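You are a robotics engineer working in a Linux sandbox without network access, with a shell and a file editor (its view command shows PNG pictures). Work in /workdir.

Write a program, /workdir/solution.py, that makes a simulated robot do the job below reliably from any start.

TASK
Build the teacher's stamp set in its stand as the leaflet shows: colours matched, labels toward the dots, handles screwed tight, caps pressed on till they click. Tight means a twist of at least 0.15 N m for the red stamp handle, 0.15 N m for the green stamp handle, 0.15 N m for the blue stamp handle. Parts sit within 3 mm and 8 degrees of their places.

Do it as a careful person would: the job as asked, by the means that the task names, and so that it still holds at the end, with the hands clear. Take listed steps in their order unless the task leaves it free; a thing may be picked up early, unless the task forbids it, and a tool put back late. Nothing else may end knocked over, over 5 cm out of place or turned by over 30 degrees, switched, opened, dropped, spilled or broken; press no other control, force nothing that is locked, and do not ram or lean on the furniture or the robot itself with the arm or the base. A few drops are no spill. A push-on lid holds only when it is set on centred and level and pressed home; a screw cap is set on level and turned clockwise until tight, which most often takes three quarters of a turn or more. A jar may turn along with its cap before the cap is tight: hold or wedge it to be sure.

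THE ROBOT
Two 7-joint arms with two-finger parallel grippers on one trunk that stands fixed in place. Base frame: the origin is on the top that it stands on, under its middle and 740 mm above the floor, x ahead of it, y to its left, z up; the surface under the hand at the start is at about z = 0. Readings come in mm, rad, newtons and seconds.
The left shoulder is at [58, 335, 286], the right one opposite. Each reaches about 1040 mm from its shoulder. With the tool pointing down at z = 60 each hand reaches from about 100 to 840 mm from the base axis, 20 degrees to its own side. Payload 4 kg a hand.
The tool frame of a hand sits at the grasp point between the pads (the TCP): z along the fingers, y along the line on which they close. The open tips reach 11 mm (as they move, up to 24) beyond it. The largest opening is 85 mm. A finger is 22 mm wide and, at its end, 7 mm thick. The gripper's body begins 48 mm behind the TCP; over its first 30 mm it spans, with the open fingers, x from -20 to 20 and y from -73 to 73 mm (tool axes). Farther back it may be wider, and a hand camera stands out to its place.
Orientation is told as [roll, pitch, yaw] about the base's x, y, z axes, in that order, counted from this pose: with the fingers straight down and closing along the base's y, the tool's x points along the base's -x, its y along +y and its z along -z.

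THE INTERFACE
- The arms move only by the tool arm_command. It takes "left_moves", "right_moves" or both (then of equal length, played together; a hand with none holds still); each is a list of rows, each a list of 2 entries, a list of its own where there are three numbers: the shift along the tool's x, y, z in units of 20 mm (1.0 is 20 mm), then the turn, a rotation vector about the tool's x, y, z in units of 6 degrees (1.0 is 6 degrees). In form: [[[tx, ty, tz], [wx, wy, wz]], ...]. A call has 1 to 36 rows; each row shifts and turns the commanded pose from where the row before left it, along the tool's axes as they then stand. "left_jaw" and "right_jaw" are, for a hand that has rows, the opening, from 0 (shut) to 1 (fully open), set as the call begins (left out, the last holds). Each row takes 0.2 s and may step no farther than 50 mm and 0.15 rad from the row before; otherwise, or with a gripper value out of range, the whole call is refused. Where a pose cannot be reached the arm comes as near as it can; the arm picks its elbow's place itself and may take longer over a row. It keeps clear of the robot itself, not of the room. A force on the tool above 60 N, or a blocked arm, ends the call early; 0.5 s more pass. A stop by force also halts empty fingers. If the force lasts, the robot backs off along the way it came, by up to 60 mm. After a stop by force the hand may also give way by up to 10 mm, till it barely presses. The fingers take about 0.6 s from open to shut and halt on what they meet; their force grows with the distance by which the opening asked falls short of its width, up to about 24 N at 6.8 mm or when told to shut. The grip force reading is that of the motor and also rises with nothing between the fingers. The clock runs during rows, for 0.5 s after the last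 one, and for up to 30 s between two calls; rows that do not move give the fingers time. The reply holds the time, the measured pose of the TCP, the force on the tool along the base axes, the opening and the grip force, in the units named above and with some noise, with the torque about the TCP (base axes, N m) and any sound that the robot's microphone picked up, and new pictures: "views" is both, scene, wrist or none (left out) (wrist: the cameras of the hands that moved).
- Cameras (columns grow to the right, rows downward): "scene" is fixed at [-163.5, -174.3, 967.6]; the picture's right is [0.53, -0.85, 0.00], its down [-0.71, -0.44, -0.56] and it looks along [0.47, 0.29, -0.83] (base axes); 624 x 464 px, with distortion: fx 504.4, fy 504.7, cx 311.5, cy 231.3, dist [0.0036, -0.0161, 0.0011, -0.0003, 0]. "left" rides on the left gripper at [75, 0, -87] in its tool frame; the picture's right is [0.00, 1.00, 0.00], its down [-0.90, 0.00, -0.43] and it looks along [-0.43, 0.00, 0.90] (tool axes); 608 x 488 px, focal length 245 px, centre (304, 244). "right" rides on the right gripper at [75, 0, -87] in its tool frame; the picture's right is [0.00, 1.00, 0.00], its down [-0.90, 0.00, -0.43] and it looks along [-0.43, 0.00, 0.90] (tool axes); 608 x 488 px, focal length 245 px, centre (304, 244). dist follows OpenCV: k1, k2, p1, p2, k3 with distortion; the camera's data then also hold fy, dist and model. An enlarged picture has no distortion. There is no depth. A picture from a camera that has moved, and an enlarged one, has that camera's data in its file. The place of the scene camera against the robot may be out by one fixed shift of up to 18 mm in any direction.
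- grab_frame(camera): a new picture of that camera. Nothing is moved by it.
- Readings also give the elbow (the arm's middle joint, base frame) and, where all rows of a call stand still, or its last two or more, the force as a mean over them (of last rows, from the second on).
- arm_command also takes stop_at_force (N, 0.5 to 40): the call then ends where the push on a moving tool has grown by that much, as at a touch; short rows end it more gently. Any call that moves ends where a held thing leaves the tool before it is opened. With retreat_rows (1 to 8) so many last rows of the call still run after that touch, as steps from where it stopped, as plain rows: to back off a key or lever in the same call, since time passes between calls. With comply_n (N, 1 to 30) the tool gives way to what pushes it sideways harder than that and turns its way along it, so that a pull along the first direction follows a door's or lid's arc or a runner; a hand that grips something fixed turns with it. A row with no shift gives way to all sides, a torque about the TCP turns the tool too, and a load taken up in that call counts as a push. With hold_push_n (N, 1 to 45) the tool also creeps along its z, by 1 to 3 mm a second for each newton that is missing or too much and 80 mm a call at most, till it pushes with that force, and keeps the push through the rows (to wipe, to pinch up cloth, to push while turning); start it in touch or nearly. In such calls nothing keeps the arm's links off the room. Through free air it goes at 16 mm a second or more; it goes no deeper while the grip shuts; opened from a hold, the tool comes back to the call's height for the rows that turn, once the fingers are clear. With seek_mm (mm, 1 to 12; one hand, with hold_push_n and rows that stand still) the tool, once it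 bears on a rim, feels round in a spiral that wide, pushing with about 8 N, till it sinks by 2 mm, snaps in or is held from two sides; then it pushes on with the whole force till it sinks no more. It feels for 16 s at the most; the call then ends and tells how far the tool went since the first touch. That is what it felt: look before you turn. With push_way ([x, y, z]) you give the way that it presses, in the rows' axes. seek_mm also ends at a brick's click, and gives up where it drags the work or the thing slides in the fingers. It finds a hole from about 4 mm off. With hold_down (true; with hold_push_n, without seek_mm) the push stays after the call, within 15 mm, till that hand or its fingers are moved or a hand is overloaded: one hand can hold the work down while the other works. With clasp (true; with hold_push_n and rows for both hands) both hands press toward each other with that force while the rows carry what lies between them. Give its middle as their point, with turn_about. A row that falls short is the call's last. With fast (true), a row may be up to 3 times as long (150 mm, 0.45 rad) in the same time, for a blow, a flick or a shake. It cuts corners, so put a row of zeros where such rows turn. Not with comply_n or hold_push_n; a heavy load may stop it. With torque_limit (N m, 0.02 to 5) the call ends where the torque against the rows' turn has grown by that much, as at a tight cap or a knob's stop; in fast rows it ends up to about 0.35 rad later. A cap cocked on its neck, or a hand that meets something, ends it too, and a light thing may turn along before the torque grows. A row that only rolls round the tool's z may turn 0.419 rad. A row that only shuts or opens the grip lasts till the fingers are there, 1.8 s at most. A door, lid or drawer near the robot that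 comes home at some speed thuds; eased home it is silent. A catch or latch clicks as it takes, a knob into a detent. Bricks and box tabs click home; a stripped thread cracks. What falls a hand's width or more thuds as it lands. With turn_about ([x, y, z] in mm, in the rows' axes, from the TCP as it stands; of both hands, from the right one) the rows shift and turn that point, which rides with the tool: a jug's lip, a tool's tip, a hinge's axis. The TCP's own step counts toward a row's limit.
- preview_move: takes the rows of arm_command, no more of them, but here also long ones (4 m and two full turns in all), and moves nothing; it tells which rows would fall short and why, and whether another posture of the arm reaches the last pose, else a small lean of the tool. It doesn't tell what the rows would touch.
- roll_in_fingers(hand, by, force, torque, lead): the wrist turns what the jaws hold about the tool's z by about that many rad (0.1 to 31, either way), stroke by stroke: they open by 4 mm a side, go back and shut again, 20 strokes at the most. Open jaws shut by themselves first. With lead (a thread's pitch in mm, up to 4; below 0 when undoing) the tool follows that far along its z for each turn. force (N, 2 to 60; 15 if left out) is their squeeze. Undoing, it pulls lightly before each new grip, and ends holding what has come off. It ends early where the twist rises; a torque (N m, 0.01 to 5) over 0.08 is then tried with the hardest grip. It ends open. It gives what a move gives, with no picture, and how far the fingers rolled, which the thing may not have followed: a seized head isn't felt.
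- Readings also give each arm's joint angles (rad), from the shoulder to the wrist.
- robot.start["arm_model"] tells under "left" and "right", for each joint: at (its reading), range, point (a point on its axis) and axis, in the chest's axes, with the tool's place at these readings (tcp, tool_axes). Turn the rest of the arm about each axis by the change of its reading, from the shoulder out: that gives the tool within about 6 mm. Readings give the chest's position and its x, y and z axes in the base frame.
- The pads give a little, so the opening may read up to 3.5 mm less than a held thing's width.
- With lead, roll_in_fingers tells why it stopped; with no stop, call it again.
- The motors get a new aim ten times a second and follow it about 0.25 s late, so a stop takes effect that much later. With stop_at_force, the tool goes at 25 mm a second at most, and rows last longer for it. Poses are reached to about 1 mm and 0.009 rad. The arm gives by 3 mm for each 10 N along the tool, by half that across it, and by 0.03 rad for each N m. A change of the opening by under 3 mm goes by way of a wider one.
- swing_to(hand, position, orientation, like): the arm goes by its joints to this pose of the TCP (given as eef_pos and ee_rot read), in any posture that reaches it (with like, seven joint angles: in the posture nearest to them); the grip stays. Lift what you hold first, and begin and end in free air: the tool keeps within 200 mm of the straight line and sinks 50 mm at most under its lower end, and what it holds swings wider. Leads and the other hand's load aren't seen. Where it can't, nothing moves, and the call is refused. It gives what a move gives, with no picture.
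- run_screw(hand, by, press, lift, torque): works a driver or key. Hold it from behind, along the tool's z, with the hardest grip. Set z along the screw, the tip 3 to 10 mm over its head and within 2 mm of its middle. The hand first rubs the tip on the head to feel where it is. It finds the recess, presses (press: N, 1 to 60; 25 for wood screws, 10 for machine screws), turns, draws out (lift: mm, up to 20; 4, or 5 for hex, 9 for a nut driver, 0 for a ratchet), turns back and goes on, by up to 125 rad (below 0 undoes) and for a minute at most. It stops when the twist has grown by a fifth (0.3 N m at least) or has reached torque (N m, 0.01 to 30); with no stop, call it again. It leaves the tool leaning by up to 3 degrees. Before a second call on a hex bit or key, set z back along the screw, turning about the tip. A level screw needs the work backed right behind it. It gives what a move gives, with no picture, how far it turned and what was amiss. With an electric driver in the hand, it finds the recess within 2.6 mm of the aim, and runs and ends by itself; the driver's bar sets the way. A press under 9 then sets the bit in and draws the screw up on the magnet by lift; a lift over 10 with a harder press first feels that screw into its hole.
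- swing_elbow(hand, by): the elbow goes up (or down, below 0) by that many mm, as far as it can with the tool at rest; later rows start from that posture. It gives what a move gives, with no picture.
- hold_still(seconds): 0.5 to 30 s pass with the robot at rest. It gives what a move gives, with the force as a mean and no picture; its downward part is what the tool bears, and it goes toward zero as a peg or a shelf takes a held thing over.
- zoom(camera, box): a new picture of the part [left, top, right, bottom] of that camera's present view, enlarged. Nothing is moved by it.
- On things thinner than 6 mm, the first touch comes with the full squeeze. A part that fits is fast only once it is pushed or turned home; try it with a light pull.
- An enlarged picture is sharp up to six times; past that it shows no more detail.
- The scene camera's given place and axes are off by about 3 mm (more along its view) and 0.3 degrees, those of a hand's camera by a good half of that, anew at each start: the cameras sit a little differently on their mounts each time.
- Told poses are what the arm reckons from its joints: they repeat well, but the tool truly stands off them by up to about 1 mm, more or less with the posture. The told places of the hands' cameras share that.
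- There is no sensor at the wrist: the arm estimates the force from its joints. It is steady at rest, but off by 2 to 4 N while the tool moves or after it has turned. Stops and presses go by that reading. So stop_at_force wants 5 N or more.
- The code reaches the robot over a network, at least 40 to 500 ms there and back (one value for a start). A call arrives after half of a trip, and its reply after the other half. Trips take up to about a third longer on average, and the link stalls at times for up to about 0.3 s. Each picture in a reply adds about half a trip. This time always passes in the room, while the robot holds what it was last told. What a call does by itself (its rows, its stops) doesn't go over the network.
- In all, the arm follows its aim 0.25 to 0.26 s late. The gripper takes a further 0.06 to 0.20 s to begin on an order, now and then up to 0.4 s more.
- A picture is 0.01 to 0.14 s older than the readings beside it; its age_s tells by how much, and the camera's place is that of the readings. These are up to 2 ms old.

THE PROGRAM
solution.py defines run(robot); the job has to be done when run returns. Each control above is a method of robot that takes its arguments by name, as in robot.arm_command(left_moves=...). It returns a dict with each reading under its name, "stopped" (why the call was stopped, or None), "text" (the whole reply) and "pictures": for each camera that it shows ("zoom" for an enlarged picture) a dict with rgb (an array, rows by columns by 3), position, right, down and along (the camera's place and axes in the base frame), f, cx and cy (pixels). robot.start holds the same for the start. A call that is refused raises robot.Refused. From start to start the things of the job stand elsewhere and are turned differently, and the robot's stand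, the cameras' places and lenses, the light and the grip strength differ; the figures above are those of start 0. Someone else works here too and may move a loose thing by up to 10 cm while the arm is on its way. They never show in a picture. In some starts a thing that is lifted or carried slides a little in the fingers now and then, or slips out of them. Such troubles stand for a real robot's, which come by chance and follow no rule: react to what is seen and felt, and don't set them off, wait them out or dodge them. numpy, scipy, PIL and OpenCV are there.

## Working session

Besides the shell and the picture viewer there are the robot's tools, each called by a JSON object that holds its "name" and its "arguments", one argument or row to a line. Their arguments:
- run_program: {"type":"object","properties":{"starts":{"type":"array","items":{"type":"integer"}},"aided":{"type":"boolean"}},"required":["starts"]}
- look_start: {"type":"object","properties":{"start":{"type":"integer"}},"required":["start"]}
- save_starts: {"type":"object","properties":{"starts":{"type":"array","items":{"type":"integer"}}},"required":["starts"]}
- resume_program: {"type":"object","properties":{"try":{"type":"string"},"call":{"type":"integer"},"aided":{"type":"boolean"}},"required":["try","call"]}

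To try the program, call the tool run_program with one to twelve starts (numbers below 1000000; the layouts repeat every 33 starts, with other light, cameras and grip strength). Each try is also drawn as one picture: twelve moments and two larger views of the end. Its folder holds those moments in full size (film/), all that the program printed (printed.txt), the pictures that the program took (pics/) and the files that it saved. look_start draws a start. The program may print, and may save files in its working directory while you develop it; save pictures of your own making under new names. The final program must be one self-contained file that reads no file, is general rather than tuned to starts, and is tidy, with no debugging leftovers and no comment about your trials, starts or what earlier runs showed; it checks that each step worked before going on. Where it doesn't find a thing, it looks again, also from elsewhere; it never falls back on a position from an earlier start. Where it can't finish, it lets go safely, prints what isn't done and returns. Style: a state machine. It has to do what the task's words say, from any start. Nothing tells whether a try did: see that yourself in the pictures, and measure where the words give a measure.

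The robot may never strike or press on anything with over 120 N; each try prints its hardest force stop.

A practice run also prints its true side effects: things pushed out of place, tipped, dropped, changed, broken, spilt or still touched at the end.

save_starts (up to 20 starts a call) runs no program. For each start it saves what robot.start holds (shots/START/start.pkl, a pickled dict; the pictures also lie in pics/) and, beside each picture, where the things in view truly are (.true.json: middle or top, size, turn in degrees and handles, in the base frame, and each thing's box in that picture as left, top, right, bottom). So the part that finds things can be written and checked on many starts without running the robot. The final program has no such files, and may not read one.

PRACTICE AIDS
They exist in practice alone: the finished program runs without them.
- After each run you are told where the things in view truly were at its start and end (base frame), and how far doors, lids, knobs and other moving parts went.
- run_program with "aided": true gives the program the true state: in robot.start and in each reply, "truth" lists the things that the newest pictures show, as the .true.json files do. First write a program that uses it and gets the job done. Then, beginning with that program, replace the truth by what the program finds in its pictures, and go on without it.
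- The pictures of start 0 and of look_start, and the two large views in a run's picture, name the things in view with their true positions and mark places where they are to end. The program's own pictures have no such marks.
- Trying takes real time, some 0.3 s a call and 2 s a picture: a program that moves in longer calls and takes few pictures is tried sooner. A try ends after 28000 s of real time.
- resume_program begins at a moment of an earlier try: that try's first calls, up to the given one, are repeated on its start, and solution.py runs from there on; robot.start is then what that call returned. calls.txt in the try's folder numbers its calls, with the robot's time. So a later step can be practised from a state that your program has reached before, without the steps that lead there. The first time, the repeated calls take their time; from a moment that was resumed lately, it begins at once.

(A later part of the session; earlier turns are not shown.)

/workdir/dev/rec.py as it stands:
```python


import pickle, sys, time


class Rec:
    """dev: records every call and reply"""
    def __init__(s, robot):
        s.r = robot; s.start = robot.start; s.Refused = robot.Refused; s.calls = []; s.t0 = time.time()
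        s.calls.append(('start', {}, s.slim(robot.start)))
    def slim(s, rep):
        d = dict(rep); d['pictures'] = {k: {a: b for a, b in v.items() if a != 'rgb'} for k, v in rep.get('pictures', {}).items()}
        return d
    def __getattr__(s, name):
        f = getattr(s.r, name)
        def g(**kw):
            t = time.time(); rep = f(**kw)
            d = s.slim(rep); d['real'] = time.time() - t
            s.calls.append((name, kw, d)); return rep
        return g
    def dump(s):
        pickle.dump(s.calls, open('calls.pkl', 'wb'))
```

```bash
cd /workdir && cat build.sh && wc -l src/*.py dev/*.py && cat src/80_job.py
```

```text
#!/bin/bash
cd /workdir
cat src/*.py > main.py
if [ "$1" = dev ]; then cat main.py dev/rec.py dev/$2.py > solution.py; else cp main.py solution.py; fi
python3 -c "import ast;ast.parse(open('solution.py').read())"
   95 src/10_base.py
   30 src/15_hand.py
  210 src/20_arm.py
  113 src/30_view.py
   42 src/40_stereo.py
   96 src/45_edges.py
   83 src/50_stand.py
  266 src/55_parts.py
  187 src/60_world.py
  279 src/70_plan.py
  452 src/80_job.py
   81 dev/log.py
   22 dev/rec.py
   30 dev/survey.py
 1986 total


# ----------------------------------------------------------------------------------------------------- the job

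STEPS = [Part(colour, kind) for kind in (DIE, MOUNT, HANDLE, CAP) for colour in ("blue", "green", "red")]
STEPS.append(Part("purple", PAD))
STATIONS = [(10, 380.0, 1), (55, 380.0, -1)]  # bearing in degrees, radius, and looking outward (1) or inward (-1)
FAR_STATIONS = [(10, 590.0, -1), (-35, 380.0, -1)]
SURVEY_HEIGHT = 345.0
TOUCH = 7.0
TIGHT = 0.3
MOST_SURVEYS = 4
MOST_ATTEMPTS = 14


class Job:
    """The state machine. Each state is a method that gives the next state, or None at the end."""

    def __init__(self, robot):
        self.arms = [Arm(robot, "right"), Arm(robot, "left")]
        self.world = World()
        self.planner = Planner(self.world, self.arms)
        self.arm = None      # the arm at work
        self.part = None     # the part at hand
        self.lying = None    # its pose where it was found
        self.clutter = None  # points of the things around it
        self.grip = None     # its pose in the tool frame while it is held
        self.goal = None     # the pose that it is to take in the stand
        self.tries = Counter()

    def run(self):
        state = self.survey
        while state:
            state = state()

    # Moves and looks that the states share

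    def count(self, what):
        """Counts a try at something for the part at hand. Gives how many went before."""
        self.tries[self.part, what] += 1
        return self.tries[self.part, what] - 1

    def load(self):
        return None if self.grip is None else apply(self.grip, self.part.kind.points)

    def held(self):
        return self.arm.pose @ self.grip

    def travel(self, goal, onward=()):
        path = self.planner.route(self.arm, goal, self.load(), onward)
        return path is not None and self.arm.move(path, opening=FULL_OPENING if self.grip is None else None, still=1)

    def use(self, arm):
        """Sends the other arm to rest before an arm begins."""
        if self.arm not in (None, arm):
            self.travel(self.planner.rests[self.arm])
        self.arm = arm

    def withdraw(self, rise=0.0):
        """Up by some mm, back along the fingers, and up out of everything."""
        arm = self.arm
        clear = shifted(arm.aim, rise * UP)
        low = backed(clear, BACK_OFF)
        return arm.move([clear, low, self.planner.lifted(low, hand_boxes(arm.opening, self.load()))], still=1)

    def let_go(self):
        self.arm.set_fingers(min(self.arm.opening + 10.0, FULL_OPENING))
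        self.grip = None
        self.withdraw()

    def visit(self, point, slant, whim, wish=lambda arm, T: 0.0, onward=lambda T: [T]):
        """Goes where an empty hand sees a point. Gives the poses that it can go on through, or None."""
        def cost(arm, T):
            return 0.6 * (arm is not self.arm) + wish(arm, T)

        for arm, T in itertools.islice(self.planner.viewpoints(point, self.arms, slant, whim, cost), 8):
            self.use(arm)
            if self.travel(onward(T)[0], onward(T)[1:]):
                return onward(T)
        return None

    def stereo(self, poses, at=None, reach=0.0):
        views = [self.arm.look(at, reach)]
        for T in poses[1:]:
            self.arm.move([T], still=1)
            views.append(self.arm.look(at, reach))
        return views

    def covers(self, view, stand):
        """What hides the stand: the parts in it and the one in the hand."""
        held = [] if self.grip is None else [apply(view.tool, 1.1 * self.load())]
        return self.world.placed_solids(stand) + held

    def seek_stand(self, views, middle, reach):
        """Seeks the stand within a reach of a point. False if no turn of it fits clearly best."""
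        results = [fit_stand(views, guess, self.covers, (9.0, 6.0, 4.0)) for guess in guess_stands(views, middle, reach)]
        (stand, best), (_, second) = sorted(results, key=lambda result: -result[1])[:2]
        if best > max(0.5, second + 0.08):
            self.world.stand = stand
        return best > max(0.5, second + 0.08)

    def track_stand(self, view):
        """Measures the stand closely, and seeks it nearby if it was moved. False if it isn't found."""
        world = self.world
        for _ in range(2):
            stand, share = fit_stand([view], world.stand, self.covers, (7.0, 4.0, 2.0, 1.2), give=1.5)
            if share > 0.6:
                world.stand = stand
                return True
            if not self.seek_stand([view], world.stand[:2, 3], 170.0):
                break
        return False

    def measure_grip(self):
        """Measures how the part lies between the fingers. False if the picture doesn't show it clearly."""
        view = self.arm.look(apply(self.held(), self.part.kind.middle), 44.0)
        T, share = trace_held(view, self.part, view.tool @ self.grip)
        if share > 0.55:
            self.grip = inverse(view.tool) @ T
        return share > 0.55

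    def sits_straight(self):
        """Whether the part is so held that nearly upright fingers can set it in."""
        kind = self.part.kind
        tips = lowest(inverse(self.grip), np.array(finger_boxes(self.arm.opening))) - (kind.waist - kind.bite)
        return self.grip[2, 2] < -np.cos(0.14) and abs(apply(self.grip, kind.waist * UP)[0]) < 9.0 and tips > -1.8

    def lost(self):
        """Whether the part has left the fingers; if so, it is to be sought below them."""
        arm = self.arm
        if arm.opening > np.ptp(self.load()[:, 1]) - 7.0:
            return False
        self.world.hints.append(Hint(self.part.colour, arm.pose[:3, 3] * [1, 1, 0] + 12.0 * UP, kind=self.part.kind))
        self.grip = None
        self.withdraw()
        return True

    def lower(self, T, depth):
        """Lowers the held part to just above a pose of the tool, then feels on down by some mm at most."""
        arm = self.arm
        if arm.move([T], stop_at_force=TOUCH):
            aside = (T[:3, 3] - arm.pose[:3, 3]) * [1, 1, 0]
            arm.move([shifted(arm.aim, aside - 2.0 * UP), shifted(arm.aim, aside - depth * UP)], step=3.0, stop_at_force=TOUCH)

    def look_at_label(self, part, T, whim):
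        """Looks at a long side of a mount at a pose. Gives the side of its label, or 0."""
        middle = apply(T, MOUNT.middle)

        def frontal(arm, tool):
            return 12.0 * max(0.0, 0.4 - abs(unit(apply(tool, arm.camera.mount[:3, 3]) - middle) @ T[:3, 1]))

        if not self.visit(middle, 0.5, whim, frontal):
            return 0
        view = self.arm.look(middle, 45.0)
        T, share = retrace(view, part, T)
        return label_side(view, part, T) if share > 0.5 else 0

    def seen_in_place(self, part):
        """Whether pictures from where the hand is, or from elsewhere, show a part in its place."""
        world, kind = self.world, part.kind
        for look in range(4):
            middle = apply(part.place(world.stand), kind.middle)
            near = np.linalg.norm((self.arm.pose[:3, 3] - middle)[:2]) < 40.0 and not look
            if near or self.visit(middle, 0.3, 1.5 * look):
                self.arm.set_fingers(FULL_OPENING)
                if self.track_stand(self.arm.look()):
                    place = part.place(world.stand)
                    view = self.arm.look(apply(place, kind.middle), 48.0)
                    T, share = trace([view], part, place, [1.5, 1.5, 1.0, 0.03, 0.03, 0.05], (3.0, 1.5, 1.0),
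                                     sunk=max(0.0, STAND_TOP - kind.seat))
                    distance, angle = gap(T, place)
                    if share > 0.5 and distance < 3.0 and (tilt_of(T) if kind.round else angle) < 0.12:
                        return True
        return False

    # States

    def survey(self):
        """Looks over the whole table for the stand, the obstacles and the parts."""
        world, planner = self.world, self.planner
        before = self.tries["survey"]
        self.tries["survey"] += 1
        if before == MOST_SURVEYS:
            return self.finish
        world.hints = []
        if not before:
            for arm in self.arms:
                arm.move([shifted(arm.aim, UP * max(0.0, SURVEY_HEIGHT - arm.aim[2, 3]))])
                planner.rests[arm] = arm.station(np.radians(10), 380.0, SURVEY_HEIGHT, 0.0)
            for self.arm in self.arms:
                self.travel(planner.rests[self.arm])
        views, twist = [], (np.pi / 2, -np.pi / 2, 0.0, 0.8)[before]
        for arm in self.arms[::-1]:
            for bearing, radius, way in STATIONS + FAR_STATIONS:
                T = arm.station(np.radians(bearing), radius, SURVEY_HEIGHT, way * twist)
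                if (bearing, radius, way) in STATIONS or planner.over_table(arm, T):
                    self.use(arm)
                    if self.travel(triangle(T)[0], triangle(T)[1:]):
                        station = self.stereo(triangle(T))
                        arm.camera.tables += [table_colour(view.rgb) for view in station]
                        world.add_station(station)
                        views.append(station[0])
        planner.choose_rests()
        for self.arm in self.arms:
            self.travel(planner.rests[self.arm])
        if not views or not self.seek_stand(views, (400.0, 0.0), 560.0):
            return self.survey
        return self.find if self.part else self.calibrate

    def calibrate(self):
        """Rolls each hand above the stand, to learn where its camera truly sits."""
        world = self.world
        for arm in self.arms[::-1]:
            self.use(arm)
            views, obstacles = [], self.planner.surroundings(arm)
            for twist, height in ((-2.0, 230.0), (-0.7, 170.0), (0.7, 230.0), (2.0, 170.0)):
                poses = [arm.joined(world.stand[:3, 3] + (height + more) * UP, np.zeros(3), arm.inward * twist)
                         for more in (0, 60, 120)]
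                clear = [T for T in poses
                         if np.isfinite(arm.strain(T)) and room(arm, T, hand_boxes(FULL_OPENING), obstacles) > 15.0]
                if clear and self.travel(clear[0]):
                    views.append(arm.look())
            if len(views) >= 3:
                stand, share = fit_stand(views, world.stand, self.covers, (9.0, 6.0, 4.0, 3.0, 2.0, 1.5), camera=arm.camera)
                if share > 0.65:
                    world.stand = stand
                else:
                    arm.camera.fix = np.eye(4)
        return self.next_part

    def next_part(self):
        left = [part for part in STEPS if part not in self.world.placed]
        self.part = left[0] if left else None
        return self.find if left else self.inspect

    def find(self):
        """Looks closely at the likeliest place of the part, and measures it and what lies around it."""
        world, part = self.world, self.part
        hint = world.best_hint(part)
        if hint is None:
            return self.survey
        hint.visits += 1
        place = part.place(world.stand)[:3, 3]

        def handiness(arm, _):
            strains = [arm.strain(arm.joined(point + 30.0 * UP, np.zeros(3), 0.0)) for point in (hint.point, place)]
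            return min(strains[0], 2.0) + 0.5 * min(strains[1], 2.0) + np.linalg.norm(hint.point - arm.shoulder) / 400.0

        poses = self.visit(hint.point, 0.1, 1.5 * (hint.visits - 1), handiness, triangle)
        if poses is None:
            return self.find
        views = self.stereo(poses, hint.point, 100.0)
        sightings = []
        for point, outlines in matched_patches(views, part.colour):
            if world.may_be_loose(part.colour, point):
                seen = world.hint_at(part.colour, point)
                if np.mean([outline.free for outline in outlines]) > 0.7:
                    found, T, share = identify(point, outlines, part.colour)
                    if share > 0.58:
                        seen.kind, seen.point = found.kind, apply(T, found.kind.middle)
                        sightings += [(share, T, seen)] if found == part else []
        if not sightings:
            hint.kind = None if hint.kind is part.kind else hint.kind
            world.add_hints(self.arm.look())
            return self.find
        share, T, seen = max(sightings, key=lambda sighting: sighting[0])
        seen.visits = 0
        self.lying = settled(views, part, T, share)
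        pixels, points = edge_points(views, 135.0)
        own = views[0].drawn([apply(self.lying, solid) for solid in part.kind.solids], 7)
        self.clutter = thinned(points[~own[pixels[:, 1], pixels[:, 0]] & (points[:, 2] > 2.5)], 3.0, 6)
        if self.count("pick") == MOST_ATTEMPTS:
            return self.finish
        return self.read_label if part.kind is MOUNT and tilt_of(self.lying) < 0.8 else self.pick

    def read_label(self):
        """Turns the mount's frame so that the label is on its -y side, as it must be in the stand's."""
        side = self.look_at_label(self.part, self.lying, 1.5 * self.tries[self.part, "unread label"])
        if not side:
            self.count("unread label")
            return self.find
        if side > 0:
            self.lying = self.lying @ pose(rotation=yawed(np.pi))
        return self.pick

    def pick(self):
        """Takes the part up."""
        part, planner = self.part, self.planner
        failed = self.tries[part, "failed pick"]
        grasps = planner.grasps(part, self.lying, self.clutter, self.arm, 0.5 - 1.0 * min(failed, 4), 0.8 * failed)
        for grasp in itertools.islice(grasps, 16):
            self.use(grasp.arm)
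            T = self.lying @ grasp.frame
            high = planner.lifted(backed(T, BACK_OFF), hand_boxes(grasp.width))
            if self.travel(high, [backed(T, BACK_OFF), T]):
                break
        else:
            self.count("failed pick")
            return self.find
        arm, middle = self.arm, apply(self.lying, part.kind.middle)
        now, share = retrace(arm.look(middle, 50.0), part, self.lying)
        if share < 0.5:
            self.count("failed pick")
            return self.find
        T = shifted(T, (apply(now, part.kind.middle) - middle) * [1, 1, 0.5])
        arm.move([backed(T, BACK_OFF)], opening=grasp.width + grasp.slack, still=2)
        arm.move([T], stop_at_force=TOUCH)
        if gap(arm.pose, T)[0] < 3.5:
            arm.set_fingers(0.0)
            if -4.5 < arm.opening - grasp.width < 2.5:
                self.world.hints.remove(self.world.hint_at(part.colour, middle))
                self.grip = inverse(grasp.frame)
                self.withdraw(14.0)
                return self.check_grip
            arm.set_fingers(grasp.width + grasp.slack)
        self.withdraw()
        self.count("failed pick")
        return self.find

    def check_grip(self):
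        if self.lost():
            return self.find
        self.measure_grip()
        return self.carry if self.sits_straight() else self.set_down

    def set_down(self):
        """Puts the held part on the bare table, to take it again in a better way."""
        arm, part = self.arm, self.part
        for spot in itertools.chain(itertools.islice(self.planner.spots(arm, part, self.grip), 0, 120, 5), [self.lying]):
            T = spot @ inverse(self.grip)
            high = self.planner.lifted(T, hand_boxes(arm.opening, self.load()))
            arrived = self.travel(high, [T, backed(T, BACK_OFF)])
            if self.lost():
                return self.find
            if arrived:
                break
        else:
            return self.finish
        self.measure_grip()
        T = spot @ inverse(self.grip)
        arm.move([shifted(T, 30.0 * UP)])
        self.lower(shifted(T, 6.0 * UP), 16.0)
        self.world.hints.append(Hint(part.colour, apply(self.held(), part.kind.middle), kind=part.kind))
        self.let_go()
        return self.find

    def carry(self):
        """Brings the part above its place, and measures the stand and the grip there."""
        arm, part, world, planner = self.arm, self.part, self.world, self.planner
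        before = self.count("carry") % 5
        _, goal = planner.fitting(arm, part, inverse(self.grip), arm.opening, planner.fitting_obstacles(arm))
        if goal is None or before == 4:
            return self.set_down
        T, local, stand = goal @ inverse(self.grip), inverse(world.stand) @ goal, world.stand
        boxes, hovers = hand_boxes(arm.opening, self.load()), [(-35.0, 75.0), (-50.0, 110.0), (0.0, 95.0), (25.0, 150.0)]
        for aside, rise in hovers[before:] + hovers[:before]:
            hover = planner.lifted(shifted(T @ pose([aside, 0.0, 0.0]), rise * UP), boxes)
            clear = room(arm, hover, boxes, planner.surroundings(arm)) > 10.0
            arrived = clear and self.travel(hover, [shifted(T, rise * UP), T])
            if self.lost():
                return self.find
            if arrived:
                break
        else:
            return self.set_down
        if not self.track_stand(arm.look()) or gap(stand, world.stand)[0] > 10.0 or not self.measure_grip():
            return self.carry
        self.goal = world.stand @ local
        return self.set_in if self.sits_straight() else self.set_down

    def set_in(self):
        """Lowers the part into its place, feeling for the way in if it bears on a rim."""
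        arm, kind = self.arm, self.part.kind
        T = shifted(self.goal @ inverse(self.grip), UP * (kind.entry + 6.0 - kind.seat))
        arm.heard = []
        arm.move([pose([*T[:2, 3], arm.aim[2, 3]], T[:3, :3]), shifted(T, 15.0 * UP)])
        if self.lost():
            return self.find

        def height():
            return self.held()[2, 3] - self.world.stand[2, 3]

        self.lower(T, kind.entry + 12.0 - kind.rest)
        if kind.rest - 3.0 < height() < kind.entry + 3.0:
            arm.move(still=5, hold_push_n=6.0)
        for _ in range(2):
            if kind.rest + 2.5 < height() < kind.entry + 3.0:
                arm.move(still=5, hold_push_n=9.0, seek_mm=3.0)
        if self.lost():
            return self.find
        if abs(height() - kind.rest) > 2.5 + kind.rest - kind.seat or height() > kind.rest + 2.5:
            self.withdraw(14.0)
            return self.carry
        return self.screw if kind is HANDLE else self.press if kind is CAP else self.release

    def screw(self):
        """Turns the handle down its stud until it is tight."""
        arm = self.arm
        foot = apply(arm.pose, self.grip[:3, 3] * [1, 0, 1])
        arm.set_fingers(arm.opening + 10.0)
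        self.grip = None
        height = self.world.stand[2, 3] + HANDLE.rest + HANDLE.waist - HANDLE.bite + tip_reach(29.0)
        arm.move([arm.joined([*foot[:2], height], np.zeros(3), arm.present_twist())], still=1)
        rolled = 0.0
        while rolled < 40.0:
            rolled += arm.roll(24.0, force=20.0, torque=TIGHT, lead=1.0)
            if arm.stopped:
                break
        self.withdraw()
        return self.verify

    def press(self):
        """Pushes the cap on until it clicks."""
        arm = self.arm
        for push in (16.0, 24.0, 32.0):
            if not arm.heard:
                arm.move(still=6, hold_push_n=push)
        return self.release

    def release(self):
        self.let_go()
        return self.verify

    def verify(self):
        """Checks in pictures that the part is in its place, and a mount's label toward its dot."""
        world, part = self.world, self.part
        world.placed.append(part)
        good = self.seen_in_place(part)
        if good and part.kind is MOUNT:
            sides = (self.look_at_label(part, part.place(world.stand), 1.5 * look) for look in range(3))
            good = next((side for side in sides if side), -1) < 0
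        if not good:
            world.placed.remove(part)
            world.hints.append(Hint(part.colour, apply(part.place(world.stand), part.kind.middle), kind=part.kind))
        return self.next_part

    def inspect(self):
        return self.finish

    def finish(self):
        """Takes the hands clear and tells what isn't done."""
        if self.grip is not None:
            self.lower(self.arm.aim, 250.0)
            self.let_go()
        self.travel(self.planner.rests[self.arm])
        left = [str(part) for part in STEPS if part not in self.world.placed]
        print("Not done: " + ", ".join(left) if left else "The stamp set is built.")
        return None


def run(robot):
    Job(robot).run()
```

```bash
cd /workdir && cat src/70_plan.py
```

```text
# ---------------------------------------------------------------------------------------------------- planning

CRUISE = 72.0
BACK_OFF = 45.0
MOST_LEAN = np.radians(56.0)
BOWS = [(0, 0, 0), (0, 0, 70), (0, 0, 150), (-110, 0, 0), (0, 110, 0), (0, -110, 0), (110, 0, 0), (0, 0, 250),
        (-110, 0, 150), (0, 110, 150), (0, -110, 150), (110, 0, 150), (0, -200, 80), (0, 200, 80), (0, 0, 330)]


def cheapest(options, extra_cost):
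    """Yields costs and options from the cheapest on; the extra cost of an option is worked out only where needed."""
    heap = [(cost, n, False, option) for n, (cost, option) in enumerate(options) if np.isfinite(cost)]
    heapq.heapify(heap)
    while heap:
        cost, n, complete, option = heapq.heappop(heap)
        if complete:
            yield cost, option
        elif np.isfinite(more := extra_cost(option)):
            heapq.heappush(heap, (cost + more, n, True, option))


def hand_boxes(opening, load=None, slack=0.0, backward=0.0):
    """The room that a hand needs, also while it opens by some slack and backs off; load is points in the tool frame."""
    boxes = np.array(finger_boxes(opening + slack) + BODY_BOXES, float)
    boxes[:, 1, 2] += np.where(boxes[:, 1, 2] > -30.0, tip_reach(opening) - tip_reach(opening + slack), 0.0)
    boxes[boxes[:, 1, 2] < 0.0] += [[-4.0], [4.0]]
    boxes[:, 0, 2] -= backward
    return boxes if load is None else np.vstack([boxes, [[load.min(axis=0), load.max(axis=0)]]])


def lowest(T, boxes):
    return T[2, 3] + np.minimum(boxes[:, 0] * T[2, :3], boxes[:, 1] * T[2, :3]).sum(axis=1).min()


def gap_to_line(obstacles, start, end):
    offsets, line = obstacles[:, :3] - start, end - start
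    share = np.clip(offsets @ line / (line @ line), 0.0, 1.0)
    return (np.linalg.norm(offsets - share[:, None] * line, axis=1) - obstacles[:, 3]).min()


def forearm_room(wrist, elbow, obstacles):
    return gap_to_line(obstacles[obstacles[:, 2] > 50.0], wrist, elbow) - LINK_RADIUS - 4.0


def room(arm, T, boxes, obstacles):
    """The least gap between obstacles and a hand with its wrist and forearm, the elbow being raised."""
    local = apply(inverse(T), obstacles[:, :3])
    reach = obstacles[:, 3:] + 30.0
    near = ((local > boxes[:, 0].min(axis=0) - reach) & (local < boxes[:, 1].max(axis=0) + reach)).all(axis=1)
    out = np.maximum(boxes[:, 0] - local[near, None], local[near, None] - boxes[:, 1])
    gaps = np.linalg.norm(np.maximum(out, 0.0), axis=2) + np.minimum(out.max(axis=2), 0.0) - obstacles[near, 3:]
    wrist = arm.wrist_of(T)
    return min([gaps.min(initial=30.0)] + [forearm_room(wrist, end, obstacles)
                                           for end in (T[:3, 3] - 170.0 * T[:3, 2], arm.elbow_of(T))])


def crowding(free, least, ample):
    """The cost of a gap."""
    return np.inf if free < least else 1.5 * max(0.0, ample - free) / ample


def backed(T, by):
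    return T @ pose([0.0, 0.0, -by])


class Planner:
    """Chooses ways, viewpoints, grasps and places that the arms reach and that keep clear of everything."""

    def __init__(self, world, arms):
        self.world, self.arms = world, arms
        self.rests = {}
        self.chance = np.random.default_rng(1)

    def other(self, arm):
        return self.arms[1 - self.arms.index(arm)]

    def surroundings(self, arm, as_it_stands=False):
        """The obstacles for an arm, with the other arm at rest or as it stands."""
        other = self.other(arm)
        T = other.pose if as_it_stands else self.rests[other]
        wrist, elbow = other.wrist_of(T), other.elbow_of(T)
        limbs = [rod(other.shoulder, elbow, 60.0), rod(elbow, wrist, 60.0), rod(wrist, T[:3, 3], 60.0),
                 balls(apply(T, [(75, 0, -110), (0, 45, -50), (0, -45, -50)]), 50.0)]
        columns = [rod(each.shoulder * [1, 1, 0], each.shoulder + 10.0 * UP, LINK_RADIUS) for each in self.arms]
        return np.vstack([self.world.obstacles()] + limbs + columns)

    def over_table(self, arm, T):
        """Whether the table goes on beyond a station, so that no wall is near."""
        outward = (T[1, 3] - arm.shoulder[1]) * arm.inward < 0.0
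        return self.world.is_table(T[:3, 3] + ([0.0, -140.0 * arm.inward, 0.0] if outward else [140.0, 0.0, 0.0]), 90.0)

    def awkwardness(self, arm, T):
        """The cost of reaching out over the table's rim, where a wall may be, or close by the mast."""
        inside, wrist = self.world.inside_rim, arm.wrist_of(T)
        overhang = max(0.0, 60.0 - inside(wrist), 20.0 - inside(apply(T, arm.camera.mount[:3, 3])))
        return overhang / 30.0 + max(0.0, 70.0 - forearm_room(wrist, arm.elbow_of(T), MAST)) / 35.0

    def choose_rests(self):
        for arm in self.arms:
            stations = [arm.station(np.radians(bearing), 390.0, 380.0, -np.pi / 2) for bearing in (-45, -25, -5, 10)]
            self.rests[arm] = next((T for T in stations if self.over_table(arm, T)), stations[-1])

    def lifted(self, T, boxes):
        """A pose raised above all loose things, and near the stand above the parts in it."""
        world, floor = self.world, CRUISE
        if world.placed and world.on_stand(T[:3, 3], 130.0):
            floor = max(part.kind.seat + part.kind.points[:, 2].max() for part in world.placed) + 12.0
        return shifted(T, UP * max(0.0, max(floor, CRUISE) - lowest(T, boxes)))

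    def route(self, arm, goal, load=None, onward=()):
        """A clear way to a goal from which the arm can go on through some poses, or None."""
        boxes = hand_boxes(FULL_OPENING if load is None else arm.opening, load)
        obstacles = self.surroundings(arm, as_it_stands=True)
        start = self.lifted(arm.aim, boxes)
        least = min([14.0] + [room(arm, T, boxes, obstacles) - 3.0 for T in (start, goal)])
        previews = 0
        for bow in BOWS:
            path = [start] + [self.lifted(T, boxes) for T in arm.sweep(start, goal, np.array(bow, float))[:-1]] + [goal]
            if all(room(arm, T, boxes, obstacles) >= least for T in path):
                if arm.in_reach(path + list(onward)):
                    return path
                previews += 1
                if previews == 3:
                    break
        return None

    def steady_steps(self, arm, path):
        """For how many poses of a path the elbow stays high, clear of things, and off the walls beside the table."""
        obstacles = self.surroundings(arm, as_it_stands=True)
        for count, (T, elbow) in enumerate(zip(path, arm.chain.elbows(arm.joints, path))):
            walled = (arm.shoulder[1] - elbow[1]) * arm.inward > 20.0 and self.world.inside_rim(elbow) < 40.0
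            risky = walled or forearm_room(arm.wrist_of(T), elbow, obstacles) < 40.0
            if np.linalg.norm(elbow - arm.elbow_of(T)) > (45.0 if risky else 150.0):
                return count
        return len(path)

    def viewpoints(self, point, arms, slant, whim, wish=lambda arm, T: 0.0):
        """Arms and poses that show a point, at a slant (a tangent) from the tool's axis toward the fingers."""
        boxes, obstacles = hand_boxes(FULL_OPENING), {arm: self.surroundings(arm) for arm in arms}
        leans = [np.zeros(3)] + [size * np.array([np.cos(a), np.sin(a), 0.0])
                                 for size in (0.3, 0.6, 0.85) for a in np.arange(8) * np.pi / 4]
        options = []
        for arm, distance, lean, twist in itertools.product(arms, (230.0, 310.0, 410.0), leans, np.linspace(-2.1, 2.1, 9)):
            cost = distance / 130.0 + 2.5 * np.linalg.norm(lean) + 0.1 * abs(twist) + self.chance.uniform(0.0, whim)
            options.append((cost + 0.15 * abs(twist - arm.present_twist()), (arm, distance, lean, twist)))

        def placed(arm, distance, lean, twist):
            T = arm.joined(point + (distance - 87.0) * turn(lean) @ UP, lean, twist)
            offset = arm.camera.mount[:3, 3] + distance * np.array([-slant, 0.0, 1.0])
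            return pose(point - T[:3, :3] @ offset, T[:3, :3])

        def extra_cost(option):
            arm, T = option[0], placed(*option)
            cost = wish(arm, T) + self.awkwardness(arm, T) + sum(arm.strain(corner) for corner in triangle(T)) / 3
            if not np.isfinite(cost) or self.lifted(T, boxes)[2, 3] > T[2, 3]:
                return np.inf
            eye = apply(T, arm.camera.mount[:3, 3])
            sight = gap_to_line(obstacles[arm], eye, point + 70.0 * unit(eye - point))
            free = min(room(arm, corner, boxes, obstacles[arm]) for corner in triangle(T))
            return cost + crowding(free, 10.0, 25.0) + crowding(sight, 15.0, 45.0)

        return ((option[0], placed(*option)) for _, option in cheapest(options, extra_cost))

    def fitting(self, arm, part, frame, width):
        """The cost and the pose in which an arm best sets a part into its place; frame is the tool in the part."""
        boxes, obstacles = hand_boxes(width, slack=8.0), self.surroundings(arm)
        obstacles = obstacles[obstacles[:, 2] > STAND_TOP + 10.0]
        options = []
        for k in range(part.kind.turns):
            goal = part.place(self.world.stand) @ pose(rotation=yawed(2 * np.pi * k / part.kind.turns))
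            T = goal @ frame
            cost = arm.strain(T) + arm.strain(shifted(T, 100.0 * UP)) + 0.1 * abs(arm.split(T)[1])
            options.append((cost + self.awkwardness(arm, T), goal))
        return next(cheapest(options, lambda goal: crowding(room(arm, goal @ frame, boxes, obstacles), 0.0, 8.0)),
                    (np.inf, None))

    def spots(self, arm, part, grip):
        """Poses on the bare table for a held part, those first from which it is best taken again."""
        world, kind = self.world, part.kind
        free = world.table & ~world.on_stand(MAP, 10.0)
        for hint in world.hints:
            free &= np.linalg.norm(MAP[..., :2] - hint.point[:2], axis=-1) > 30.0
        radii = ndimage.distance_transform_edt(ndimage.binary_closing(free))[::3, ::3] * MAP_CELL
        place, tool_up = part.place(world.stand)[:3, 3], -grip[2, :3]
        side = unit(tool_up * [1, 1, 0]) if kind.round else np.sign(tool_up) * np.eye(3)[np.abs(tool_up[:2]).argmax()]
        ups = [UP] if tool_up[2] > np.cos(MOST_LEAN + 0.1) else [side]
        options = []
        for spot, radius in zip(MAP[::3, ::3][radii > 35.0], radii[radii > 35.0]):
            cost = max(0.0, 70.0 - radius) / 30.0 + np.linalg.norm(spot - place) / 300.0 + max(0.0, 200.0 - spot[0]) / 80.0
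            for up, yaw in itertools.product(ups, np.arange(12) * np.pi / 6):
                options.append((cost + self.chance.uniform(0.0, 2.0), (spot, yawed(yaw) @ turn(swing(up, UP)))))
        clutter = world.edges[world.edges[:, 2] > 6.0]
        grasping, boxes = Grasping(self, part, clutter, 2.0), hand_boxes(arm.opening, slack=12.0, backward=BACK_OFF)

        def placed(spot, rotation):
            return pose(spot - (rotation @ kind.middle) * [1, 1, 0] - UP * (kind.points @ rotation[2]).min(), rotation)

        def extra_cost(option):
            T = placed(*option) @ inverse(grip)
            cost = arm.strain(T) + arm.strain(shifted(T, 90.0 * UP)) + 0.2 * gap(T, arm.pose)[1]
            if np.isfinite(cost):
                cost += self.awkwardness(arm, T) + crowding(room(arm, T, boxes, grasping.obstacles[arm]), 3.0, 15.0)
            return cost

        rated = []
        for cost, option in itertools.islice(cheapest(options, extra_cost), 60):
            next_cost, _ = next(grasping.grasps(placed(*option), arm, 0.0, coarse=True), (20.0, None))
            rated.append((0.5 * cost + next_cost, placed(*option)))
        return [P for _, P in sorted(rated, key=lambda result: result[0])]


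@dataclass(eq=False)
class Grasp:
    arm: Arm
    azimuth: float
    pitch: float
    frame: np.ndarray  # the tool's pose in the part's frame
    width: float
    slack: float


class Grasping:
    """Rates the ways to take a part from among some clutter, with at least some gap to it."""

    def __init__(self, planner, part, clutter, least):
        self.planner, self.part, self.least = planner, part, least
        self.obstacles = {arm: np.vstack([planner.surroundings(arm), balls(clutter, 0.0)]) for arm in planner.arms}
        self.fittings = {}

    def options(self, P, active, whim, coarse):
        kind, planner = self.part.kind, self.planner
        azimuths = np.arange(4) * np.pi / 2
        if kind.round:
            azimuths = np.arctan2(P[2, 1], P[2, 0]) + (azimuths if coarse else np.arange(24) * np.pi / 12)
        manners = list(itertools.product((0.0, 2.0) if kind is DIE else (0.0, 2.0, 4.0), (14.0, 7.0)))[:1 if coarse else None]
        for azimuth, pitch in itertools.product(azimuths, np.radians(np.arange(-135, 136, 15))):
            frame = pose(kind.waist * UP, yawed(azimuth) @ turn([0.0, pitch, 0.0]) @ TOOL_DOWN)
            rotation = (P @ frame)[:3, :3]
            lean = np.arccos(np.clip(-rotation[2, 2], -1.0, 1.0))
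            if lean < MOST_LEAN and abs(rotation[2, 1]) < 0.6:
                width = np.ptp(kind.points @ frame[:3, 1])
                regrasps = np.ceil(abs(pitch) / (2 * MOST_LEAN) + 0.5) if abs(pitch) > 0.01 else 0.0
                cost = 1.5 * lean + 2.0 * abs(rotation[2, 1]) + 4.0 * regrasps + (abs(pitch) if regrasps == 1 else 0.0)
                for arm, (shy, slack) in itertools.product(planner.arms, manners):
                    extra = 0.25 * shy + 0.4 * (slack < 10.0) + 0.3 * (arm is not active) + planner.chance.uniform(0.0, whim)
                    yield cost + extra, Grasp(arm, azimuth, pitch, backed(frame, tip_reach(width) - kind.bite + shy), width, slack)

    def extra_cost(self, P, grasp):
        planner, kind, arm, T = self.planner, self.part.kind, grasp.arm, P @ grasp.frame
        ground = max(0.0, apply(P, kind.points)[:, 2].min()) if tilt_of(P) < 0.1 else 0.0
        boxes = hand_boxes(grasp.width, slack=grasp.slack)
        high = planner.lifted(backed(T, BACK_OFF), boxes)
        cost = arm.strain(T) + arm.strain(high)
        if not np.isfinite(cost) or lowest(T, boxes) < ground + 1.5:
            return np.inf
        free = min(room(arm, T, hand_boxes(grasp.width, slack=grasp.slack, backward=BACK_OFF), self.obstacles[arm]),
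                   room(arm, high, boxes, self.obstacles[arm]))
        cost += crowding(free, self.least, 9.0) + planner.awkwardness(arm, T)
        if np.isfinite(cost) and abs(grasp.pitch) < 0.01:
            key = arm, 0.0 if kind.round else grasp.azimuth
            if key not in self.fittings:
                self.fittings[key] = planner.fitting(arm, self.part, grasp.frame, grasp.width)[0]
            cost += min(self.fittings[key], 4.0)
        return cost

    def grasps(self, P, active, whim, coarse=False):
        """Costs and grasps of the part at a pose, the best first: those that set it in at once come before the others."""
        given = set()
        for cost, grasp in cheapest(self.options(P, active, whim, coarse), lambda grasp: self.extra_cost(P, grasp)):
            if (grasp.arm, grasp.azimuth, grasp.pitch) not in given:
                given.add((grasp.arm, grasp.azimuth, grasp.pitch))
                yield cost, grasp


def triangle(T):
    """Three poses around one, for stereo."""
    return [T @ pose(offset) for offset in ((-36.0, 0.0, 0.0), (22.0, -34.0, 0.0), (22.0, 34.0, 0.0))]
```

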